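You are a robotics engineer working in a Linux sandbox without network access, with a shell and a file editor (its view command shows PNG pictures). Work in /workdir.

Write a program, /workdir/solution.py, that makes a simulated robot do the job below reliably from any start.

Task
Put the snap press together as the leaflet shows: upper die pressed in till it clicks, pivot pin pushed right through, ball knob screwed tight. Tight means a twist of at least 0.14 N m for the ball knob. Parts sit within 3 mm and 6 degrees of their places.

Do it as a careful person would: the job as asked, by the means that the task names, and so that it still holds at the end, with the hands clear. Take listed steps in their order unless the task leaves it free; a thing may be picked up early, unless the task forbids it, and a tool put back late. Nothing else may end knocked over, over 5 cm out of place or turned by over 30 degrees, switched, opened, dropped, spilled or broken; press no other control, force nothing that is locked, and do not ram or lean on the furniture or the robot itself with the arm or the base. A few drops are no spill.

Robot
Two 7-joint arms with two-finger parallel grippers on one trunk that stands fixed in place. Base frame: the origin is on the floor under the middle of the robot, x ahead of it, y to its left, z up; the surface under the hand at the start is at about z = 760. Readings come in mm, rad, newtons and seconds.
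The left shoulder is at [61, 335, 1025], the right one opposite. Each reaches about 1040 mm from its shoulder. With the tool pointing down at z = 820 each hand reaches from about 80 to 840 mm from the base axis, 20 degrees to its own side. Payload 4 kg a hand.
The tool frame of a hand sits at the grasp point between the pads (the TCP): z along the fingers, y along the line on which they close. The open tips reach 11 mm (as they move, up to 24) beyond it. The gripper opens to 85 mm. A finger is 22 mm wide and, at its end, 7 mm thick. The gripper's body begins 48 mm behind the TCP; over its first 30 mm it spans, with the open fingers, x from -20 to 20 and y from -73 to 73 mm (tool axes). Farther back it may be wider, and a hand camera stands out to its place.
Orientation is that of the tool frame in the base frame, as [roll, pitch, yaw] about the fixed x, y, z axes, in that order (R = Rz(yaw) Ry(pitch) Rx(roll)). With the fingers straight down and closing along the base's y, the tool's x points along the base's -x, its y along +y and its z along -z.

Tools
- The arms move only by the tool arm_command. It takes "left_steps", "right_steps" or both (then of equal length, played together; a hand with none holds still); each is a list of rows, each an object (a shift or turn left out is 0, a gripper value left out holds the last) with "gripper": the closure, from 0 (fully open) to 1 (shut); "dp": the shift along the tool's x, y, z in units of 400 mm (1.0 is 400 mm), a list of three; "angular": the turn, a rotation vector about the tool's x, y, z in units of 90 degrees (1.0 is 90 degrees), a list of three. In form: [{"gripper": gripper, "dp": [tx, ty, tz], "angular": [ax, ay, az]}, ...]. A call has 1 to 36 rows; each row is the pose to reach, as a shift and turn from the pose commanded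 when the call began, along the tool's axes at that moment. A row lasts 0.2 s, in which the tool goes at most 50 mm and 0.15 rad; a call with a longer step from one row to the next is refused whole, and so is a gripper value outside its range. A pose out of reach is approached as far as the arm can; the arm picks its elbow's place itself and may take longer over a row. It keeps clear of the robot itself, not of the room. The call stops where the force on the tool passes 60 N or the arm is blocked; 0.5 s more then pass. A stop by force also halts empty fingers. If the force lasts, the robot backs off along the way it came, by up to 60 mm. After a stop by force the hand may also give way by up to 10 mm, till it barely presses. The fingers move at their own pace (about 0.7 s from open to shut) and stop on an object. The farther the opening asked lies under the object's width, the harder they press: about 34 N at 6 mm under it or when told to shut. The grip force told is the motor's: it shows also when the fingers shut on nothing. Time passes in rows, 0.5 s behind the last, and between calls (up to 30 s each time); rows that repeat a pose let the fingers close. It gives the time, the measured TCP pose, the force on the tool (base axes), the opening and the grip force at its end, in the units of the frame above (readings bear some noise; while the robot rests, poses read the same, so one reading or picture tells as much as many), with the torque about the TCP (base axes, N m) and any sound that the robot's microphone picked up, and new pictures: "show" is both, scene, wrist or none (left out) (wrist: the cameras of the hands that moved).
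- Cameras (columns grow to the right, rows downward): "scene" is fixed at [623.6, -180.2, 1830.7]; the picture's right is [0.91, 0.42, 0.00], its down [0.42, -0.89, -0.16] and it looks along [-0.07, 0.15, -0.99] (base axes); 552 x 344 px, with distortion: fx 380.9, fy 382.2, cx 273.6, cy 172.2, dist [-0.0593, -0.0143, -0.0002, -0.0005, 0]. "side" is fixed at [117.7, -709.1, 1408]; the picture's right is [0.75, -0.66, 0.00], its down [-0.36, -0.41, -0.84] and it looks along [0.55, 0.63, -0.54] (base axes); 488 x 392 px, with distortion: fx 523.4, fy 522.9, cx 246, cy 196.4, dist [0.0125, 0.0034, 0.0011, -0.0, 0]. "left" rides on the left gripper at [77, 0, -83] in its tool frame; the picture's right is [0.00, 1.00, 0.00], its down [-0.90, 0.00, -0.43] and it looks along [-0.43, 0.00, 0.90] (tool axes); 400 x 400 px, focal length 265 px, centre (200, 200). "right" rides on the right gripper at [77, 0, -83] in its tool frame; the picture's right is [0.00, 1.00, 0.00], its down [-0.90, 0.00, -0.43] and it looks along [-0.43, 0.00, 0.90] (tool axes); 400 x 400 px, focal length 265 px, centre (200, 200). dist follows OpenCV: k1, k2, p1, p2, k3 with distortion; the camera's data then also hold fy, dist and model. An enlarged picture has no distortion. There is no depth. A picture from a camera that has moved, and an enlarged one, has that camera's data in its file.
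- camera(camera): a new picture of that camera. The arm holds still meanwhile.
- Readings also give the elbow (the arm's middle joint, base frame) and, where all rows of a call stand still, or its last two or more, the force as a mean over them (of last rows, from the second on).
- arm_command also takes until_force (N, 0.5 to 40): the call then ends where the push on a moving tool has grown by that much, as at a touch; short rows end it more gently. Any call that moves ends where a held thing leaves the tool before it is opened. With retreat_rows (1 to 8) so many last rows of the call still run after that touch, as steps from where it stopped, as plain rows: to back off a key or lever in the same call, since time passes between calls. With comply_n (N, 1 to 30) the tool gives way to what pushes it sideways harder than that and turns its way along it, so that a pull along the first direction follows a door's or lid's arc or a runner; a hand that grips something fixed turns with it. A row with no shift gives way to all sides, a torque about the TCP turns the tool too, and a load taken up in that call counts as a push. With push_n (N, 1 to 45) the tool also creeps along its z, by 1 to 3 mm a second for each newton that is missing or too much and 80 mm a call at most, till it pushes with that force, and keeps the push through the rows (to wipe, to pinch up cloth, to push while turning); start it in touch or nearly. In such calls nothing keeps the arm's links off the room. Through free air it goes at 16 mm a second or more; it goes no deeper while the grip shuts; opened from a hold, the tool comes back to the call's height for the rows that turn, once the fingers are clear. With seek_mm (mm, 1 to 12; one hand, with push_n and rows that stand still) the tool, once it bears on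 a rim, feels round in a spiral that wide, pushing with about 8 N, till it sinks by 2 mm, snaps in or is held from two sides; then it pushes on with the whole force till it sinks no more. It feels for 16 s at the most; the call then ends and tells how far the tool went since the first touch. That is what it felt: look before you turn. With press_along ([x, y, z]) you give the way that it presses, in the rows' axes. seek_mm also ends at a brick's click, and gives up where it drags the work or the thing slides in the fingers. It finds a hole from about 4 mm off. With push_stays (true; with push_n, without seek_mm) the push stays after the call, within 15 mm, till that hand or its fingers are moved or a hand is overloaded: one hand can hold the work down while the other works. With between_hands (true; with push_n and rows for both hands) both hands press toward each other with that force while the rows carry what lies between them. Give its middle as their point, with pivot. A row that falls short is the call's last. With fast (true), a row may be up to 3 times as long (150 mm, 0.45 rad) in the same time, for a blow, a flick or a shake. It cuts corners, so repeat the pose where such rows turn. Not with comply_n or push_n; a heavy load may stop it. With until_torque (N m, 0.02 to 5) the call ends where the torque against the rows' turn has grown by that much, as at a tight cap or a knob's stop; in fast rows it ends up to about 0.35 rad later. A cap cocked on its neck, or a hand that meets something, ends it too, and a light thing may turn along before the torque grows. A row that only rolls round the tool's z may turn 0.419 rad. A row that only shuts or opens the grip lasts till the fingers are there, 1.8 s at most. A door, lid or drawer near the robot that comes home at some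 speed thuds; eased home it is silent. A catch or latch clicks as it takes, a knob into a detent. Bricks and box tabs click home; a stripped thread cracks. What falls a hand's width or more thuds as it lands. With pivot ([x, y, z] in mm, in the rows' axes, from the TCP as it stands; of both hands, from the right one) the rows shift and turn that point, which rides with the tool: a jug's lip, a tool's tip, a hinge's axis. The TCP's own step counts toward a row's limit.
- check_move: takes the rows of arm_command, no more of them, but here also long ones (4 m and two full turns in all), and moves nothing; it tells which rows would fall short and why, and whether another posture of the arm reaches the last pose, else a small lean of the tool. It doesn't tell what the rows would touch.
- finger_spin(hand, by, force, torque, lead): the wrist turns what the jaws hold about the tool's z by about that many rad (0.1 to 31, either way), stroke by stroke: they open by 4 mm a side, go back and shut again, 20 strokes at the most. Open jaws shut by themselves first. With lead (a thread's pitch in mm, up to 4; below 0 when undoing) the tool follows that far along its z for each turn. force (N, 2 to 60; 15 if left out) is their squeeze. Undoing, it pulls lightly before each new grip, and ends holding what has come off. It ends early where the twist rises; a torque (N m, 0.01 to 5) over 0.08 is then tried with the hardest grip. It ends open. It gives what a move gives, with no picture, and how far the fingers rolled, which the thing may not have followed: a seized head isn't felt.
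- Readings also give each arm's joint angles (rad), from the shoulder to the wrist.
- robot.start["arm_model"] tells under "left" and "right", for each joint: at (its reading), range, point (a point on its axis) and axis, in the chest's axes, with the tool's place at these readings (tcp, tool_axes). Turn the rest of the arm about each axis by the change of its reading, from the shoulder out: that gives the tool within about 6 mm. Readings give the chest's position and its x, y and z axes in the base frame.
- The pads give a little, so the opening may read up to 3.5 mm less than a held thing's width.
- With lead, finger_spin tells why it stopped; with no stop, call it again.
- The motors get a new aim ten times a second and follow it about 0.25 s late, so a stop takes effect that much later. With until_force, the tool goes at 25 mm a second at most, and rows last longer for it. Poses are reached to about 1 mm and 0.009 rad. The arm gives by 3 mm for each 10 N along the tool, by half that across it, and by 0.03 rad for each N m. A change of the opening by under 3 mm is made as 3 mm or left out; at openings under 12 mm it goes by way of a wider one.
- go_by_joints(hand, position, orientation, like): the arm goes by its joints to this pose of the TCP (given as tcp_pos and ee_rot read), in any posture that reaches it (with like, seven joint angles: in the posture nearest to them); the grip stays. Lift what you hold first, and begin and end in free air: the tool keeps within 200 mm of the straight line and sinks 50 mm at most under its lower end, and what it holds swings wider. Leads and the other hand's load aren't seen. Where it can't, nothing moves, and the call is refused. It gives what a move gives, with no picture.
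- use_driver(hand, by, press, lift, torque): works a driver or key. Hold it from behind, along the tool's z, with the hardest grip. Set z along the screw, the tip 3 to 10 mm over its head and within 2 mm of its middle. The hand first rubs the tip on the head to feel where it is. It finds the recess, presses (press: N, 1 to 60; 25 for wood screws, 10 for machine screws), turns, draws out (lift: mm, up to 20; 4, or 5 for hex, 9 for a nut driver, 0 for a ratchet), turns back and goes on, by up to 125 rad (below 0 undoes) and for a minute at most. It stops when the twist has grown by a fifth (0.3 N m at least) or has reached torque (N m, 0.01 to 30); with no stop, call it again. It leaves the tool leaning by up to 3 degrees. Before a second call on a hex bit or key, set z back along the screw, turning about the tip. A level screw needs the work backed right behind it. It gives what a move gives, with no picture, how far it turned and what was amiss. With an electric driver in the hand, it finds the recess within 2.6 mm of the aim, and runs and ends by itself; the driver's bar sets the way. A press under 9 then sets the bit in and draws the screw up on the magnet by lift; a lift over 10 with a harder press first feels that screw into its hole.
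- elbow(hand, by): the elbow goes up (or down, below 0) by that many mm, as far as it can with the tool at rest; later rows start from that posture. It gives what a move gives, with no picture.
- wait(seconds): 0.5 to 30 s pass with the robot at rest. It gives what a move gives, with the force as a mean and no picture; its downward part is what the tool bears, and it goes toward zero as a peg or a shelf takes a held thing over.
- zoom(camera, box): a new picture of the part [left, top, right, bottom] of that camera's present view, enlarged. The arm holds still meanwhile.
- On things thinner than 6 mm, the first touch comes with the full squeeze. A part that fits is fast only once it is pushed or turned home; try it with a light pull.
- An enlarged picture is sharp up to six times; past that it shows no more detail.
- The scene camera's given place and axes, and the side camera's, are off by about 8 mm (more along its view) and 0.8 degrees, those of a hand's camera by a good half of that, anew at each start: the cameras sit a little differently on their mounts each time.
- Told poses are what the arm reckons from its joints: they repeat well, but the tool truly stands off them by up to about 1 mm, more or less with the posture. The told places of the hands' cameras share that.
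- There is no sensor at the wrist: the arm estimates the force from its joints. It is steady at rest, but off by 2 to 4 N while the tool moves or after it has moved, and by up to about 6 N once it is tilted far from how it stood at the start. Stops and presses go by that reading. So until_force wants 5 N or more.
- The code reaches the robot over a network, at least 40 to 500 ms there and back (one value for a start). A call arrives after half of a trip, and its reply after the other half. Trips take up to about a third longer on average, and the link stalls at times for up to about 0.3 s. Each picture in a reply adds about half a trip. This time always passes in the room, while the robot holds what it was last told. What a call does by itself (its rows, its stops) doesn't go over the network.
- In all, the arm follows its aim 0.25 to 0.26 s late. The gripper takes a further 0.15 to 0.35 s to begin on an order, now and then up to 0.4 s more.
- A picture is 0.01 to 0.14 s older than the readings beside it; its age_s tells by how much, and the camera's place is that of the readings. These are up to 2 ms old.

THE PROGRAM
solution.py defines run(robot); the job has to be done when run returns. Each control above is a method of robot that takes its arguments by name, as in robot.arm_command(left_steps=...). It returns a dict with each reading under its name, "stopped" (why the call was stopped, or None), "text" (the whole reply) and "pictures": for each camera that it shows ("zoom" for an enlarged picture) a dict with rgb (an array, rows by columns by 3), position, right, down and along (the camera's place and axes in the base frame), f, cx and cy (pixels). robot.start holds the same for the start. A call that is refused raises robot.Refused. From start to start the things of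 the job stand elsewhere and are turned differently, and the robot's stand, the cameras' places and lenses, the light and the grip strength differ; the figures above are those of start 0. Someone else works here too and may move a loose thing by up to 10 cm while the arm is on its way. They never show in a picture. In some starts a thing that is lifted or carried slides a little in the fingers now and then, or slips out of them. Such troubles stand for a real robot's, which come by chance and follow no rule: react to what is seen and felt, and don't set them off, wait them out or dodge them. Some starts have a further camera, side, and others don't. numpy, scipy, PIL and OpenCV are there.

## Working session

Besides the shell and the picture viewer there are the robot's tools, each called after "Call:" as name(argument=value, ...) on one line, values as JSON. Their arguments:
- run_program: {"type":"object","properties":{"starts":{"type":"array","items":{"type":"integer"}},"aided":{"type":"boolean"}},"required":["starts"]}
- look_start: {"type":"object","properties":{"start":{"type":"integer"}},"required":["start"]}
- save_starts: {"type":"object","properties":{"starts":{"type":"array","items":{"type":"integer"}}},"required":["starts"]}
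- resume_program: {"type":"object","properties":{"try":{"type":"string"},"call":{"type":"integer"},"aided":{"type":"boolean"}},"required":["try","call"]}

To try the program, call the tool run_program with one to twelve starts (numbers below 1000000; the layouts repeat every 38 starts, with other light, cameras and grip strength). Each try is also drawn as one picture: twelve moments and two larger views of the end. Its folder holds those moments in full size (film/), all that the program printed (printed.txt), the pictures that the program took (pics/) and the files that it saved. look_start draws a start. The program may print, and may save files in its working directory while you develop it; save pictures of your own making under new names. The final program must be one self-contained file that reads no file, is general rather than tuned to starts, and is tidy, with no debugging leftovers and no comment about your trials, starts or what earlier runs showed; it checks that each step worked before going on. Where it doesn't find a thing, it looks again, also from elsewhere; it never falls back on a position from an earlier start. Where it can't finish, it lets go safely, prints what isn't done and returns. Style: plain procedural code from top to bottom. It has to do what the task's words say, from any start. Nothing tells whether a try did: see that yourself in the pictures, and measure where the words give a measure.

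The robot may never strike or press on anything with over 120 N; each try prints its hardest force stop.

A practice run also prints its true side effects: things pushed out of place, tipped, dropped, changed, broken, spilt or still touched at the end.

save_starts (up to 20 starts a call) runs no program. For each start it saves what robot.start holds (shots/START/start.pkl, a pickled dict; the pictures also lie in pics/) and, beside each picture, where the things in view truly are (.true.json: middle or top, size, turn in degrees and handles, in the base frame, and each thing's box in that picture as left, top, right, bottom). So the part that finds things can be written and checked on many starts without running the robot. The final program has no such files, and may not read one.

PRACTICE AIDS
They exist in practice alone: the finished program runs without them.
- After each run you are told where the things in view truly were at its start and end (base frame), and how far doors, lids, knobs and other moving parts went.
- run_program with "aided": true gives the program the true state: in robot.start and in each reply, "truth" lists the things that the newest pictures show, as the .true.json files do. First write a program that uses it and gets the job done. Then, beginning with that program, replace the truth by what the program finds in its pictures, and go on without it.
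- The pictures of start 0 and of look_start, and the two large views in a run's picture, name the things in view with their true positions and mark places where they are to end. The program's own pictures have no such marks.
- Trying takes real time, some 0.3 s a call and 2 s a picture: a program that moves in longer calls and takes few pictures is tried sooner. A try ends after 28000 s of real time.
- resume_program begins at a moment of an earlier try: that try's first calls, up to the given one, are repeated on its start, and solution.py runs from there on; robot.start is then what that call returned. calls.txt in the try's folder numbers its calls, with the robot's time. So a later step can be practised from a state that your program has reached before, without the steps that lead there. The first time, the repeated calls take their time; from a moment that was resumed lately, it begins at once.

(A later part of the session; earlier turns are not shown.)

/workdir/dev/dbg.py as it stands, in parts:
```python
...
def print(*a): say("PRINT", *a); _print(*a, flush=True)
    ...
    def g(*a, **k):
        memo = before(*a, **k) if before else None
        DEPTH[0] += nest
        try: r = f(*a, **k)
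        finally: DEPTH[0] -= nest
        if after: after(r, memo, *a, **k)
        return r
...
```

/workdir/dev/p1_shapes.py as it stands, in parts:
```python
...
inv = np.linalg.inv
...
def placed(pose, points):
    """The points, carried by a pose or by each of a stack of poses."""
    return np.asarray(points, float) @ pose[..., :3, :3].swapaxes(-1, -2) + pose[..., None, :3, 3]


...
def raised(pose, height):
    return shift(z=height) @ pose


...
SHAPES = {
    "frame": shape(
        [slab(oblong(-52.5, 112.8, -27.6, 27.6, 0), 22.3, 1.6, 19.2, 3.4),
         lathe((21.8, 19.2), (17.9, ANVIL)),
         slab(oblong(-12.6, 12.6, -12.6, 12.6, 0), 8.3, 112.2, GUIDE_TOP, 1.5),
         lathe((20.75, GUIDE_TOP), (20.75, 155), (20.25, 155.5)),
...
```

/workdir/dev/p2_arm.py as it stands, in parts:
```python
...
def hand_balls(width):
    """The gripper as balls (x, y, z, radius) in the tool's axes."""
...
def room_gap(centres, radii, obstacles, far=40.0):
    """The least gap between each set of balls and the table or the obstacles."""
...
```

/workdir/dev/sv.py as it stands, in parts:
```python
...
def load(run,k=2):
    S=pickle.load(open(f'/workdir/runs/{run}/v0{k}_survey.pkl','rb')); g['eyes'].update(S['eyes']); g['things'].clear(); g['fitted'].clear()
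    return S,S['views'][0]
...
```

View /tmp/a.png

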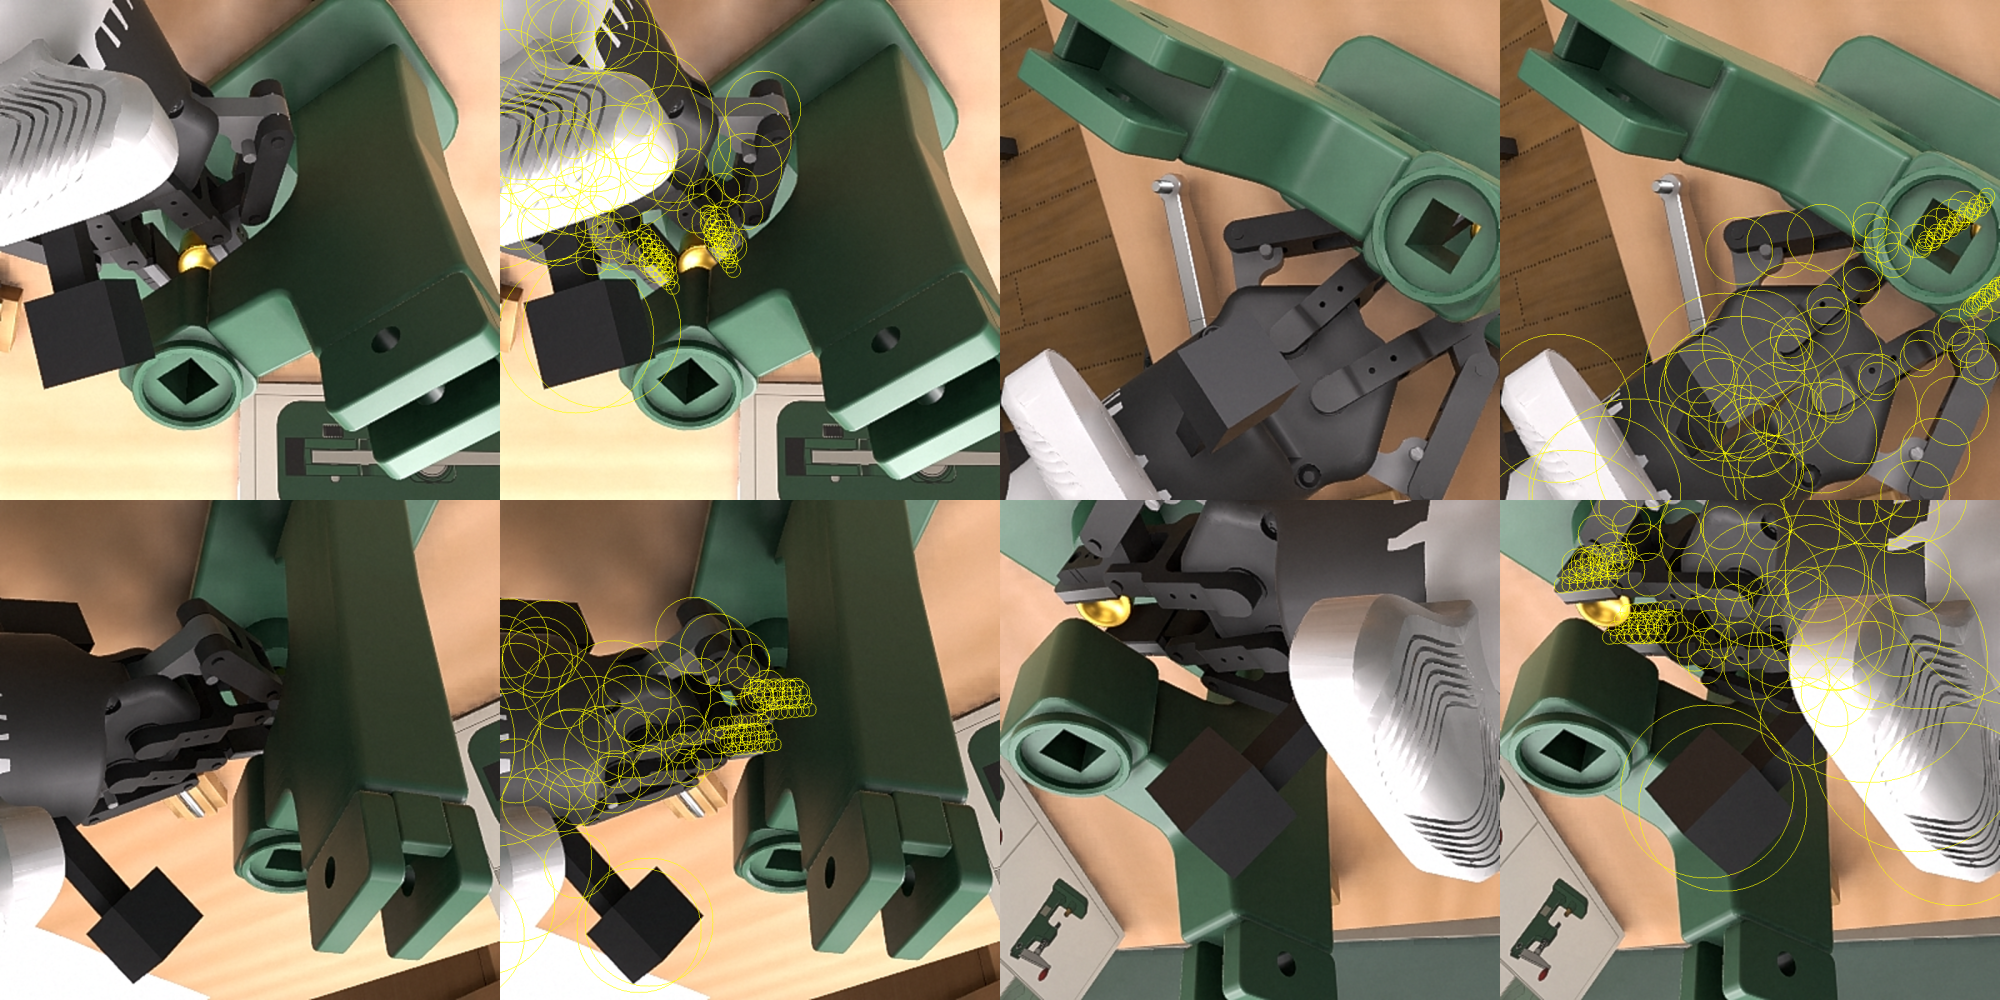

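```bash
cd /workdir/dev; sed -n 136,141p p1_shapes.py; cat > t38.py <<'E'
import glob,pickle,sys
for f in "p1_shapes.py p2_arm.py p3a_take.py p3b_see.py p3c_find.py p4_plan.py p5_job.py".split(): exec(open(f).read())
np.set_printoptions(precision=1,suppress=True)
SHAPES["arm"]={"solids":SHAPES["frame"]["solids"][4:8],"corners":SHAPES["frame"]["corners"]}
out=[]
for f in sorted(glob.glob("../runs/0[345]*/v*_m_*erdie.pkl")):
    D=pickle.load(open(f,"rb"))
    if not D["held"] or len(D["views"])<3: continue
    h=next(iter(D["held"])); name,car,w=D["held"][h]; F=D["things"]["frame"]; T=D["tools"][h]
    if name=="upper die": T=raised(T,15)
    B=hand_balls(w); C=placed(T,B[:,:3]); g=room_gap(C[:,None],B[:,3:4],{"arm":F}); k=g.argmin()
    out.append((g[k],f[8:-4],B[k],placed(inv(F),C[k:k+1])[0]))
for o in sorted(out,key=lambda o:o[0])[:16]: print("%.1f"%o[0],*o[1:])
print(len(out))
E
python3 t38.py
```

```text
ANVIL, GUIDE_TOP, FORK_FLOOR, CHEEK = 39.5, 151.8, 197.0, 16.0
PIVOT = np.array([85.3, 0, 208.2])
STUD = -185.0
COLUMN_CORES = ([(19, 116.8), (75, 109), (75, 155.9), (19, 148.8)],
                [(59.3, 160), (65.6, 194), (108.3, 194), (111.6, 123), (69, 94), (55, 113)],
                [(68.5, 110), (71.5, 19), (123.7, 19), (111, 127)], [(56, 19), (75, 43), (90, 19)])
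-0.1 040_start85/v27_m_upperdie [  7.5 -14.5  -4.8   3.5] [ 19.9  14.1 110.3]
-0.1 040_start85/v28_m_upperdie [  7.5 -14.5  -4.8   3.5] [ 19.9  14.3 110.3]
0.2 055_start32/v06_m_lowerdie [  7.  -34.9 -22.4   7.5] [ 46.2  19.6 104.7]
1.1 040_start85/v32_m_upperdie [  7.5 -14.5  -4.8   3.5] [ 19.6  15.  109.3]
1.1 040_start85/v36_m_upperdie [  7.5 -14.5  -4.8   3.5] [ 19.8  14.4 109.1]
1.1 040_start85/v20_m_upperdie [  7.5 -14.5  -4.8   3.5] [ 21.2  15.3 109.1]
1.2 040_start85/v35_m_upperdie [  7.5 -14.5  -4.8   3.5] [ 20.3  14.5 108.9]
1.3 040_start85/v42_m_upperdie [  7.5 -14.5  -4.8   3.5] [ 20.4  13.8 108.8]
1.4 040_start85/v48_m_upperdie [  7.5 -14.5  -4.8   3.5] [ 19.4  13.8 108.8]
1.4 040_start85/v24_m_upperdie [  7.5 -14.5  -4.8   3.5] [ 20.5  14.5 108.7]
1.7 040_start85/v44_m_upperdie [  7.5 -14.5  -4.8   3.5] [ 19.5  14.3 108.5]
1.7 040_start85/v23_m_upperdie [  7.5 -14.5  -4.8   3.5] [ 19.9  14.6 108.5]
1.8 040_start85/v47_m_upperdie [  7.  -34.  -22.3   7.5] [ 44.1  24.8 110.6]
1.9 040_start85/v26_m_upperdie [  7.5 -14.5  -4.8   3.5] [ 20.7  15.3 108.4]
2.0 040_start85/v46_m_upperdie [  7.5 -14.5  -4.8   3.5] [ 19.2  14.8 108.3]
2.2 040_start85/v39_m_upperdie [  7.5 -14.5  -4.8   3.5] [ 19.7  15.2 108.2]
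170
```

```bash
cd /workdir/dev; cat b.sh; wc -l p*.py; grep -n "def bring" -A60 p5_job.py | head -120
```

```text
#!/bin/bash
# b.sh            : development build;  b.sh RUN CALL : build that resumes from runs/RUN/state_CALL.pkl;  b.sh final
cd /workdir/dev; F="p1_shapes.py p2_arm.py p3a_take.py p3b_see.py p3c_find.py p4_plan.py p5_job.py"
if [ "$1" = final ]; then cat $F > ../solution.py; exit; fi
cat $F dbg.py > ../solution.py
if [ -n "$1" ]; then echo "STATE = '$(base64 -w0 ../runs/$1/state_$2.pkl)'; CALL = $2" >> ../solution.py; fi
if [ -n "$3" ]; then cat $3 >> ../solution.py; fi
python3 -m pyflakes ../solution.py 2>/dev/null; python3 -c "exec(open('../solution.py').read())"
   215 p1_shapes.py
   453 p2_arm.py
   135 p3a_take.py
   455 p3b_see.py
   264 p3c_find.py
   307 p4_plan.py
   606 p5_job.py
     7 pc.py
     9 pk.py
    13 pk2.py
  2464 total
134:def bring(name, plan_end=plan_seat):
135-    """Get the part to just before its seat, by way of the other hand or the table if need be; gives the hand that has it."""
136-    onward = onward_costs(name, plan_end)
137-    relay = min(costs.min() for costs in onward.values()) + RELAY
138-    for _ in range(6):
139-        if not held:
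140-            fetch(name, onward, relay)
141-        hand = next(iter(held))
142-        park(OTHER[hand])
143-        cost, path, angles = plan_end(hand, name, present_grip(hand))
144-        if meeting := plan_meeting(hand, onward, min(cost, relay)):
145-            hand_over(hand, *meeting)
146-        elif cost < relay:
147-            go(hand, path[0], angles)
148-            settle(hand, path[2])
149-            return hand
150-        else:
151-            put_down(hand, onward)
152-            locate(name)
153-            relay += 3 * RELAY
154-    raise Setback(f"the hands can't bring the {name} to the press")
155-
156-
157-def line_up(hand, name):
158-    """Measure the held part against the press with both hands' cameras; gives whether that worked."""
159-    points = np.r_[corners(name, tool(hand) @ held[hand][1]), corners(name, before_seat(name, WAYS[name][2]))]
160-    fork = placed(things["frame"], grid((60, 115), (-20, 20), (190, 255)))
161-    views = []
162-    for target in (points, fork if name == "lever" else points):
163-        views += filter(None, [look(target, 22, views, **CLOSE_UP, hands=[OTHER[hand]])])
164-    park(OTHER[hand])
165-    views = [shoot(hand, points, 22)] + views
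166-    shown = measure_held(hand, views)
167-    if name == "ram" and borne_out("spring", {**scene(), name: tool(hand) @ held[hand][1]}, views)[0] < 0.35 - link["doubt"] / 6:
168-        raise Setback("the spring doesn't show under the ram")
169-    return shown
170-
171-
172-def aim(hand, distance, offset=LEVEL):
173-    """The tool's pose that has the held part so far before its seat, and off by an offset in the seat's axes."""
174-    name, carried, _ = held[hand]
175-    seat = before_seat(name, distance)
176-    angle = heading(inv(seat) @ tool(hand) @ carried)
177-    if name in ("ram", "lever"):
178-        angle = 360 / len(TURNS[name]) * round(angle * len(TURNS[name]) / 360)
179-    return seat @ offset @ turn("z", angle) @ inv(carried)
180-
181-
182-def standing_out(hand):
183-    """How far before its seat the held part is."""
184-    name, carried, _ = held[hand]
185-    return (inv(before_seat(name, 0)) @ tool(hand) @ carried)[2, 3] * (-1 if name == "upper die" else 1)
186-
187-
188-def come_near(hand, name, offset=LEVEL):
189-    """Bring the held part to just before the rim of its seat; gives whether nothing was in the way."""
190-    _, wait, clear, _, _ = WAYS[name]
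191-    settle(hand, aim(hand, wait, offset), 0.4)
192-    return ease(hand, aim(hand, clear, offset), 3) < 2
193-
194-
```

```bash
cd /workdir/dev; cat p5_job.py
```

```text
# ---------------------------------------------------------------- handling the parts

PITCH = 1.25               # of the knob's thread
TIGHT = 0.2                # N m; the knob needs 0.14, and the reading is rough
SPIRAL = np.array([shift(*turn("z", 137.5 * k)[:3, 0] * k ** 0.5 * 0.65) for k in range(7)])


def go(hand, pose, angles):
    if not travel(hand, pose, angles):
        raise Setback(f"the {hand} arm found no way")


def close_on(hand, name, width):
    """Shut the jaws; they must come to rest at the part's width."""
    if not -3.5 < set_jaws(hand, 0) - width < 1.4:
        set_jaws(hand, width + SPARE)
        settle(hand, tool(hand) @ BACK)
        raise Setback(f"the fingers missed the {name}")


def reach_in(hand, name, goal):
    """Bring the open fingers along their own line round the part."""
    settle(hand, goal @ shift(z=-32), 0.5)
    if ease(hand, goal, 4, 10) > 2.5:
        settle(hand, tool(hand) @ BACK)
        raise Setback(f"the fingers met something on their way to the {name}")
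    settle(hand, goal, 0.5)


def let_go(hand, at_seat=False):
    """Open the jaws, centre them on the part and draw back; from under the press's guide, somewhat lower."""
    name, _, width = held.pop(hand)
    grasp = raised(tool(hand), -4 if at_seat and name == "upper die" else 0)
    set_jaws(hand, parted(name, width, at_seat))
    settle(hand, grasp, 1)
    settle(hand, grasp @ BACK)


def press(hand, way, newtons, move=LEVEL, **options):
    return follow(hand, [move] * 8, push_n=float(newtons), press_along=list(np.array(way, float) @ tool(hand)[:3, :3]), **options)


def hold_down(hand, spots, newtons, others):
    """Press straight down on one of the spots with shut fingertips, and stay so; gives whether the hand could do that."""
    cost, path, angles = plan_touch(hand, spots, others, push=-newtons)
    if np.isinf(cost):
        return False
    set_jaws(hand, 0)
    go(hand, path[0], angles)
    for push in newtons * np.array([1, 0.88, 0.76, 0.6]):
        settle(hand, path[1], 0.5)
        unloaded = force(hand)
        if not press(hand, (0, 0, -1), push, push_stays=True)["stopped"]:
            sideways = (force(hand) - unloaded) * (1, 1, 0)
            if not press(hand, (0, 0, -1), push, shift(*sideways / 3 @ tool(hand)[:3, :3]), push_stays=True)["stopped"]:
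                return True
    settle(hand, path[0])
    return False


def put_down(hand, onward=None):
    """Lay the held part on a free spot of the table."""
    park(OTHER[hand])
    cost, path, angles = plan_rest(hand, onward)
    if np.isinf(cost):
        raise Setback(f"there is no place to lay the {held[hand][0]} down")
    go(hand, path[0], angles)
    ease(hand, raised(path[1], -1), 4)
    name, carried, _ = held[hand]
    things[name] = tool(hand) @ carried
    let_go(hand)


def steady_rest(hand):
    """A lever that lies askew between its rest's posts may be wedged there: hold the rest down with this hand."""
    if "rest" not in things:
        return False
    lever = inv(things["rest"]) @ things["lever"]
    if not (5 < lowest("lever", lever) < 12 and 2.5 < abs(heading(lever)) < 177.5):
        return False
    others = robot_balls(hand)
    others = np.r_[others, part_balls("lever", things["lever"])]
    spots = [things["rest"] @ shift(*spot) for spot in grid((-64, -36, 0, 36, 64), (-26, 26), 11)]
    return hold_down(hand, spots, 10, np.r_[others, others + (0, 0, LIFTS["lever"], 0)])


def fetch(name, onward, relay):
    """Pick the part up in a grip that leads on into the press; only if there is no other may the fingers brush something."""
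    choices = (plan for least in (0.5, -0.5, -1.5) for plan in plan_fetch(name, things[name], onward, relay, least)[:3])
    for _, hand, grip, path, angles in choices:
        park(OTHER[hand])
        set_jaws(hand, grip["width"] + SPARE)
        if travel(hand, path[0], angles):
            break
    else:
        raise Setback(f"no hand can take the {name} where it is")
    pose = last_look(hand, name)
    path = pose @ inv(things[name]) @ path
    reach_in(hand, name, path[2])
    steadied = name == "lever" and steady_rest(OTHER[hand])
    close_on(hand, name, grip["width"])
    del things[name]
    held[hand] = name, inv(path[2]) @ pose, grip["width"]
    glide(hand, path[3], 4)
    if steadied:
        settle(OTHER[hand], raised(tool(OTHER[hand]), LIFTS[name]) @ BACK)
        park(OTHER[hand])
    glide(hand, path[-1], 8)


def see_held(hand, loose=False):
    """Measure the held part with both hands' cameras as they stand; gives its pose as the other hand reckons it."""
    name, carried, _ = held[hand]
    views = [shoot(camera, corners(name, tool(hand) @ carried), 15) for camera in (hand, OTHER[hand])]
    if not measure_held(hand, views, loose):
        raise Setback(f"the {name} doesn't show in the hand as it should")
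    return as_told(views[1], tool(hand) @ held[hand][1])


def hand_over(hand, give, give_angles, grip, take, take_angles):
    """Pass the held part to the other hand."""
    other, name = OTHER[hand], held[hand][0]
    go(hand, give, give_angles)
    set_jaws(other, grip["width"] + SPARE)
    go(other, tool(hand) @ held[hand][1] @ take @ BACK, take_angles)
    reach_in(other, name, see_held(hand) @ take)
    close_on(other, name, grip["width"])
    held[other] = name, inv(take), grip["width"]
    let_go(hand)


def bring(name, plan_end=plan_seat):
    """Get the part to just before its seat, by way of the other hand or the table if need be; gives the hand that has it."""
    onward = onward_costs(name, plan_end)
    relay = min(costs.min() for costs in onward.values()) + RELAY
    for _ in range(6):
        if not held:
            fetch(name, onward, relay)
        hand = next(iter(held))
        park(OTHER[hand])
        cost, path, angles = plan_end(hand, name, present_grip(hand))
        if meeting := plan_meeting(hand, onward, min(cost, relay)):
            hand_over(hand, *meeting)
        elif cost < relay:
            go(hand, path[0], angles)
            settle(hand, path[2])
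            return hand
        else:
            put_down(hand, onward)
            locate(name)
            relay += 3 * RELAY
    raise Setback(f"the hands can't bring the {name} to the press")


def line_up(hand, name):
    """Measure the held part against the press with both hands' cameras; gives whether that worked."""
    points = np.r_[corners(name, tool(hand) @ held[hand][1]), corners(name, before_seat(name, WAYS[name][2]))]
    fork = placed(things["frame"], grid((60, 115), (-20, 20), (190, 255)))
    views = []
    for target in (points, fork if name == "lever" else points):
        views += filter(None, [look(target, 22, views, **CLOSE_UP, hands=[OTHER[hand]])])
    park(OTHER[hand])
    views = [shoot(hand, points, 22)] + views
    shown = measure_held(hand, views)
    if name == "ram" and borne_out("spring", {**scene(), name: tool(hand) @ held[hand][1]}, views)[0] < 0.35 - link["doubt"] / 6:
        raise Setback("the spring doesn't show under the ram")
    return shown


def aim(hand, distance, offset=LEVEL):
    """The tool's pose that has the held part so far before its seat, and off by an offset in the seat's axes."""
    name, carried, _ = held[hand]
    seat = before_seat(name, distance)
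    angle = heading(inv(seat) @ tool(hand) @ carried)
    if name in ("ram", "lever"):
        angle = 360 / len(TURNS[name]) * round(angle * len(TURNS[name]) / 360)
    return seat @ offset @ turn("z", angle) @ inv(carried)


def standing_out(hand):
    """How far before its seat the held part is."""
    name, carried, _ = held[hand]
    return (inv(before_seat(name, 0)) @ tool(hand) @ carried)[2, 3] * (-1 if name == "upper die" else 1)


def come_near(hand, name, offset=LEVEL):
    """Bring the held part to just before the rim of its seat; gives whether nothing was in the way."""
    _, wait, clear, _, _ = WAYS[name]
    settle(hand, aim(hand, wait, offset), 0.4)
    return ease(hand, aim(hand, clear, offset), 3) < 2


def feel_in(hand, name, offset=LEVEL):
    """Ease the held part into its seat, trying in a spiral if it meets the rim; gives whether it got there."""
    _, _, clear, inside, end = WAYS[name]
    for around in offset @ SPIRAL if come_near(hand, name, offset) else ():
        settle(hand, aim(hand, clear, around), 0.25)
        if ease(hand, aim(hand, inside, around), 1) < 1.8:
            return ease(hand, aim(hand, end - 0.7, around), 2) < 2.5
    return False


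def pass_spring(hand):
    """Lower the ram's end through the spring, which may stand a little off the hole; gives whether it got through."""
    _, wait, clear, _, _ = WAYS["ram"]
    for around in shift(*0.7 * (fitted["spring"] - SEATS["spring"])[:2, 3]) @ SPIRAL:
        settle(hand, aim(hand, wait - 2, around), 0.3)
        if ease(hand, aim(hand, wait - 18, around), 2) < 2:
            return ease(hand, aim(hand, clear), 3) < 2
    return False


def seat_ram(hand, name):
    """Set the ram's end on its close-fitting hole, let the hand feel its way in, and see that the ram went along."""
    _, _, clear, inside, end = WAYS[name]
    for angle in (0, 1.5, -1.5) if pass_spring(hand) else ():
        settle(hand, aim(hand, clear, turn("z", angle)), 0.4)
        if ease(hand, aim(hand, inside, turn("z", angle)), 1) > 1.5:
            press(hand, (0, 0, -1), 8, seek_mm=3)
        if standing_out(hand) < inside + 1.5:
            ease(hand, raised(tool(hand), end - standing_out(hand)), 1)
            measure_held(hand, [shoot(hand, corners(name, before_seat(name, end)), 22)])
            return standing_out(hand) < inside + 2
    return False


def heel_caught(hand):
    """Whether the hand's camera shows the lever's heel left behind on a cheek. This one view is too rough to aim by."""
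    grasp, frame, expected = held[hand], things["frame"], standing_out(hand)
    if not measure_held(hand, [shoot(hand, corners("lever", before_seat("lever", expected)), 22)]) or standing_out(hand) > expected + 8:
        return True
    held[hand], things["frame"] = grasp, frame
    return False


def seat_lever(hand, name):
    """Lower the lever into the fork, clear of the back stop, then slide it back against the stop."""
    _, _, clear, inside, _ = WAYS[name]
    ahead = shift(x=-5.5)
    if not come_near(hand, name, ahead):
        return False
    settle(hand, aim(hand, clear, ahead), 0.25)
    if ease(hand, aim(hand, inside, ahead), 1.5) > 2.5 or heel_caught(hand) or ease(hand, aim(hand, -0.7, ahead), 1.5) > 4:
        return False
    settle(hand, aim(hand, 0.4, ahead), 0.4)
    behind = aim(hand, 0.4, shift(x=2))
    for _ in range(3):
        glide(hand, behind, 0.7, until_force=6)
        if short_of(hand, behind) < 3:
            break
    return True


def frame_tipped(hand):
    """Whether this hand's camera shows the frame leaning away from the pin."""
    name, carried, _ = held[hand]
    view = shoot(hand, corners(name, before_seat(name, 0)), 35)
    angles = np.arange(-0.6, 7, 0.3)
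    leaning = [things["frame"] @ shift(y=47) @ turn("x", -angle) @ shift(y=-47) for angle in angles]
    shares = np.array([support("frame", {"frame": pose, name: tool(hand) @ carried}, view)[0] for pose in leaning])
    return shares[angles > 1.3].max() > shares[angles < 1.3].max() + 0.05


def push_pin(hand, name):
    """Push the pin into the fork in stages, as the frame may give way if it misses a hole; gives whether it is through all three."""
    if not come_near(hand, name):
        return False
    settle(hand, aim(hand, WAYS[name][2]), 0.25)
    for distance in (WAYS[name][3], 22, 9):
        if ease(hand, aim(hand, distance), 1.5) > 2 or frame_tipped(hand):
            return False
    ease(hand, aim(hand, -0.5), 1.5)
    return not frame_tipped(hand)


def hold_ram(hand):
    return hold_down(hand, [things["frame"] @ shift(z=FORK_FLOOR + 3)], 40, robot_balls(hand))


def press_die(hand):
    """Press the upper die up harder and harder till it clicks or gives way in the fingers; gives whether it clicked."""
    for newtons in (12, 17, 22, 26, 30, 35):
        if "snap" in link["heard"] or standing_out(hand) < -2.5 or press(hand, UP, newtons)["stopped"]:
            break
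    press(hand, UP, 2)
    clicked = "snap" in link["heard"] and "pop" not in link["heard"]
    link["stiff"] += not clicked
    return clicked


def snap_in(hand, name):
    """Hold the ram down with the other hand, and press the upper die into it."""
    if not hold_ram(OTHER[hand]):
        return False
    link["heard"] = ""
    clicked = feel_in(hand, name) and press_die(hand)
    settle(OTHER[hand], raised(tool(OTHER[hand]), 45))
    if not clicked and link["stiff"] > 1:
        raise Setback("the upper die doesn't click")
    return clicked


def perch_die(low, pose, angles):
    """Stand the upper die on the low hand's level fingers, at this pose beside the press."""
    name = "upper die"
    top = bring(name, functools.partial(plan_perch, low, exact_postures(low, pose, angles)[0]))
    set_jaws(low, LEDGE["width"])
    go(low, pose, angles)
    settle(low, pose, 0.5)
    seen, perch = see_held(top), tool(low) @ inv(LEDGE["pose"])
    goal = perch @ turn("z", heading(inv(perch) @ seen)) @ inv(seen) @ tool(top)
    settle(top, raised(goal, 5), 0.5)
    ease(top, goal, 1, 6)
    let_go(top)
    held[low] = name, inv(LEDGE["pose"]), LEDGE["width"]


def slip_under_ram(low):
    """Lift the ram a little with the other hand, bring the perched die under it, and lower it onto the die's stem."""
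    top = OTHER[low]
    see_held(low, loose=True)
    cost, path, angles = easiest(plan_lift(top, grip) for grip in GRIPS["ram"] if grip["zone"] == "head")
    if np.isinf(cost):
        raise Setback("no hand can lift the ram")
    set_jaws(top, RAM_HEAD + SPARE)
    go(top, path[0], angles)
    grasp = shift(*(last_look(top, "ram") - scene()["ram"])[:2, 3]) @ path[1]
    reach_in(top, "ram", grasp)
    close_on(top, "ram", RAM_HEAD)
    ease(top, raised(grasp, 8), 1, 12)
    settle(low, aim(low, 7.5) @ shift(z=-40), 0.5)
    ease(low, aim(low, 7.5), 3)
    on_stem = False
    for around in SPIRAL if measure_held(low, [shoot(low, corners("upper die", before_seat("upper die", 0)), 30)], loose=True) else ():
        settle(low, aim(low, 4.5, around), 0.3)
        if on_stem := ease(top, grasp, 1) < 2:
            break
        ease(top, raised(grasp, 8), 1, 12)
    set_jaws(top, RAM_HEAD + SPARE)
    settle(top, tool(top) @ BACK)
    return on_stem


def snap_from_below():
    """Push the upper die in from beneath, for a snap that is stiffer than the pads' hold; gives the hand, or None if none gets there."""
    cost, path, angles, low = plan_ledge()
    if np.isinf(cost):
        return None
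    name, top, clicked = "upper die", OTHER[low], False
    perch_die(low, path[0], angles)
    try:
        if slip_under_ram(low) and hold_ram(top):
            link["heard"] = ""
            ease(low, aim(low, WAYS[name][4]), 1)
            clicked = press_die(low) or press_die(low)
            settle(top, raised(tool(top), 45))
            settle(low, aim(low, 6), 1)
    finally:
        pose = tool(low) @ held.pop(low)[1]
        if not clicked:
            things[name] = pose
        set_jaws(low, 30)
        settle(low, tool(low) @ BACK)
    if not clicked:
        raise Setback("the upper die doesn't click")
    return low


def off_place(name, pose):
    """How far, in mm, the ends of a part's axis are from their places; the lever may swing sideways in its fork."""
    ends = corners(name, LEVEL) * ((1, 0, 0) if name == "lever" else UP)
    errors = placed(inv(before_seat(name, 0)) @ pose, ends) - ends
    return norm(errors * ((1, 0, 0.3) if name == "lever" else 1), axis=1).max()


def check(name, hand=None):
    """Measure where a part sits in the press, beginning with this hand's camera; gives how far along its axis it stands out."""
    expected = scene()[name]
    views = [shoot(hand, corners(name, expected), 25)] if hand else []
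    for count, enough in ((2, 0.72), (4, 0.6)):
        for _ in range(count - len(views)):
            views += filter(None, [look(corners(name, expected), 25, views, **CLOSE_UP)])
        pose = measure(name, expected, expected, FORKED if name == "lever" else SEATED, views) if views else None
        if pose is not None and off_place(name, pose) < LIMITS[name] and borne_out(name, {**scene(), name: pose}, views)[0] > enough:
            fitted[name] = inv(things["frame"]) @ pose
            return (inv(before_seat(name, 0)) @ pose)[2, 3]
    del fitted[name]
    things[name] = expected if pose is None else pose
    raise Setback(f"the {name} isn't in its place")


def set_in(hand, name):
    """Line the held part up with its seat, set it in and let go."""
    step = {"ram": seat_ram, "upper die": snap_in, "lever": seat_lever, "pin": push_pin}.get(name, feel_in)
    for _ in range(3):
        if line_up(hand, name) and step(hand, name):
            return let_go(hand, at_seat=True)
        settle(hand, aim(hand, WAYS[name][1]))
    raise Setback(f"the {name} didn't go in")


def fit_part(name):
    """Bring the part to the press and set it in; gives the hand that did it."""
    hand = bring(name)
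    try:
        set_in(hand, name)
    except Setback:
        if hand in held:
            ease(hand, aim(hand, WAYS[name][1]), 3)
            raise
        things.pop(name, None)
        for side in HANDS:
            back_off(side)
    return hand


def put_in(name):
    """Find a part, put it into the press and see that it sits."""
    locate(name)
    if off_place(name, things[name]) < LIMITS[name]:
        fitted[name] = inv(things["frame"]) @ things.pop(name)
        check(name)
        return
    hand = name == "upper die" and link["stiff"] > 1 and snap_from_below() or fit_part(name)
    fitted[name] = inv(things["frame"]) @ before_seat(name, WAYS[name][4] * (name == "knob"))
    if check(name, hand) > 1.5 and name == "pin":
        push_pin_home()


def poke_pin(hand, path, angles, depth):
    """Bring shut fingertips before the pin's head, and go on along the pin by this depth."""
    park(OTHER[hand])
    set_jaws(hand, 0)
    go(hand, path[0], angles)
    settle(hand, path[1], 0.5)
    ease(hand, shift(*things["frame"][:3, 1] * depth) @ path[1], 1)


def push_pin_home():
    """See that the pin is right through; push on its head with a fingertip if it isn't."""
    for allowed in (1.2, 1.6, 2, 2.4):
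        if (out := check("pin")) < allowed:
            return
        cost, path, angles, hand = easiest((*plan_poke(hand, out), hand) for hand in HANDS)
        if np.isfinite(cost):
            poke_pin(hand, path, angles, out + 4.5)
            settle(hand, path[0])
            fitted["pin"] = SEATS["pin"]
    raise Setback("the pin isn't right through")


def stroke(hand, start, grip, degrees, squeeze):
    """Swing the open jaws back to start, shut them on the knob, turn it and open them; gives the twist that it bore at the end."""
    def arc(first, last):
        return [inv(tool(hand)) @ start @ inv(grip["pose"]) @ turn("z", -angle) @ shift(z=-angle / 150) @ grip["pose"]
                for angle in np.linspace(first, last, 2 + int(abs(last - first) / 7.6))[1:]]

    if follow(hand, arc(heading(start @ inv(tool(hand))), 0))["stopped"]:
        raise Setback("the fingers met something beside the knob")
    settle(hand, start, 0.7)
    reply = call("arm_command", **{hand + "_steps": [jaws(grip["width"] - squeeze)] * 2 + [row(change) for change in arc(0, degrees)]})
    loaded, width = torque(hand), opening(hand)
    set_jaws(hand, grip["width"] + SPARE)
    if reply["stopped"] or abs(width - grip["width"]) > 3.5:
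        raise Setback("the fingers lost the knob")
    borne, along = loaded - torque(hand), tool(hand)[:3, 2]
    return min(borne[2], borne @ along / along[2])


def centre_knob():
    """Bring the lever to the middle of its fork by the knob, with a finger of the other hand before the pin's head.

    Gives the hand, its pose with open jaws round the knob, the grip, and the other hand's plan.
    """
    cost, path, angles, hand, grip, guard = plan_turning()
    if np.isinf(cost):
        raise Setback("no hand can turn the knob")
    if guard:
        poke_pin(OTHER[hand], *guard[1:], 2.3)
    else:
        park(OTHER[hand])
    set_jaws(hand, grip["width"] + SPARE)
    go(hand, path[0], angles)
    start = shift(*last_look(hand, "knob")[:2, 3] - before_seat("knob", 3)[:2, 3]) @ path[1]
    reach_in(hand, "knob", start)
    close_on(hand, "knob", grip["width"])
    start = shift(*-things["frame"][:3, 1] * fitted["knob"][1, 3]) @ start
    settle(hand, start, 0.4)
    set_jaws(hand, grip["width"] + SPARE)
    fitted["lever"], fitted["knob"][:2, 3] = SEATS["lever"], SEATS["knob"][:2, 3]
    return hand, start, grip, guard


def leave_knob(hand, guard):
    """Draw both hands away; gives how far the knob stands above its seat."""
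    settle(hand, tool(hand) @ BACK)
    if guard:
        settle(OTHER[hand], guard[1][0])
    return check("knob", hand)


def screw_knob(squeeze):
    """Screw the knob down, in long strokes while it stands high, till the fingers slip on it; gives whether it is tight."""
    quarters = int((fitted["knob"][2, 3] - SEATS["knob"][2, 3] - 1.2) / PITCH * 4)
    hand, start, grip, guard = centre_knob()
    firm = []
    for count in range(max(quarters, 0) + 45):
        fitted["knob"][2, 3] = SEATS["knob"][2, 3] + max(quarters - count, 0) * PITCH / 4
        degrees = 25 if any(firm[-1:]) else 90 if count < quarters else 35
        firm.append(stroke(hand, start, grip, degrees, squeeze) > TIGHT)
        if tight := firm[-1] and any(firm[-3:-1]):
            break
    return leave_knob(hand, guard) < 2.5 and tight


def tighten():
    """Screw the knob tight, with a harder squeeze if the fingers slip too soon."""
    push_pin_home()
    if not any(screw_knob(squeeze) for squeeze in (4.5, 6, 9)):
        raise Setback("the knob isn't tight")


def straighten():
    """See that the tightening has neither left the lever askew in its fork nor worked the pin out."""
    for allowed in (1.6, 2.2, 2.8, 3.4):
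        if abs(fitted["knob"][1, 3]) < allowed:
            return push_pin_home()
        hand, _, _, guard = centre_knob()
        leave_knob(hand, guard)
    raise Setback("the lever stands askew")


def back_off(hand):
    """Draw the hand away if it stands close to anything."""
    balls, poses = tool_balls(hand), np.array([tool(hand), tool(hand) @ BACK, raised(tool(hand), 55)])
    here, behind, _ = room_gap(placed(poses, balls[:, :3]), balls[:, 3], scene())
    if here < 12:
        ease(hand, poses[1 if behind > here else 2], 5, 12)


def frame_stands():
    """Measure the frame anew from two sides; gives whether it is about where it was."""
    views, pose = [], things["frame"]
    for _ in range(2):
        views += filter(None, [look(corners("frame", pose)[::5], 30, views, (300, 380), (35, 50, 65))])
        if not views:
            return False
        pose = refined("frame", pose, views, scene(fitted), STANDING / 2)
    if borne_out("frame", {**scene(), "frame": pose}, views)[0] < 0.55:
        return False
    things["frame"] = pose
    return True


def recover(step):
    """After a setback, get the hands empty and clear, and see whether the things, the frame and its newest part still stand as they did."""
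    for hand in HANDS:
        back_off(hand)
    for hand in list(held):
        put_down(hand, onward_costs(held[hand][0], plan_seat))
    whole = clear_overview()
    survey_all(whole, but=step)
    if not frame_stands():
        find_frame(whole)
        frame_stands()
    if step in things and over_seat(step, things[step]):
        locate(step)
    if fitted and not (step in things and over_seat(step, things[step])):
        check(list(fitted)[-1])


def steps_left(done):
    """What is still to do; what was done to the knob counts only while it is in its place."""
    if "knob" not in fitted:
        done -= {"tightening", "straightening"}
    return [step for step in ("bearings", *SEATS, "tightening", "straightening") if step not in done and step not in fitted]


def run(robot):
    wake(robot)
    done, setbacks, shaken = set(), [], False
    while (left := steps_left(done)) and setbacks.count(step := left[0]) < 9:
        link["doubt"] = 0.3 * setbacks.count(step)
        try:
            if shaken:
                shaken = False
                recover(step)
            elif step in SEATS:
                put_in(step)
            else:
                {"bearings": get_bearings, "tightening": tighten, "straightening": straighten}[step]()
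                done.add(step)
        except (Setback, robot.Refused) as trouble:
            print(f"{step}: {trouble}")
            setbacks.append(step)
            shaken = step != "bearings"
    for hand in HANDS:
        try:
            if hand in held:
                put_down(hand)
            park(hand)
        except (Setback, robot.Refused) as trouble:
            print(trouble)
    print(f"Not done: {', '.join(left)}." if left else "The press is put together.")
```

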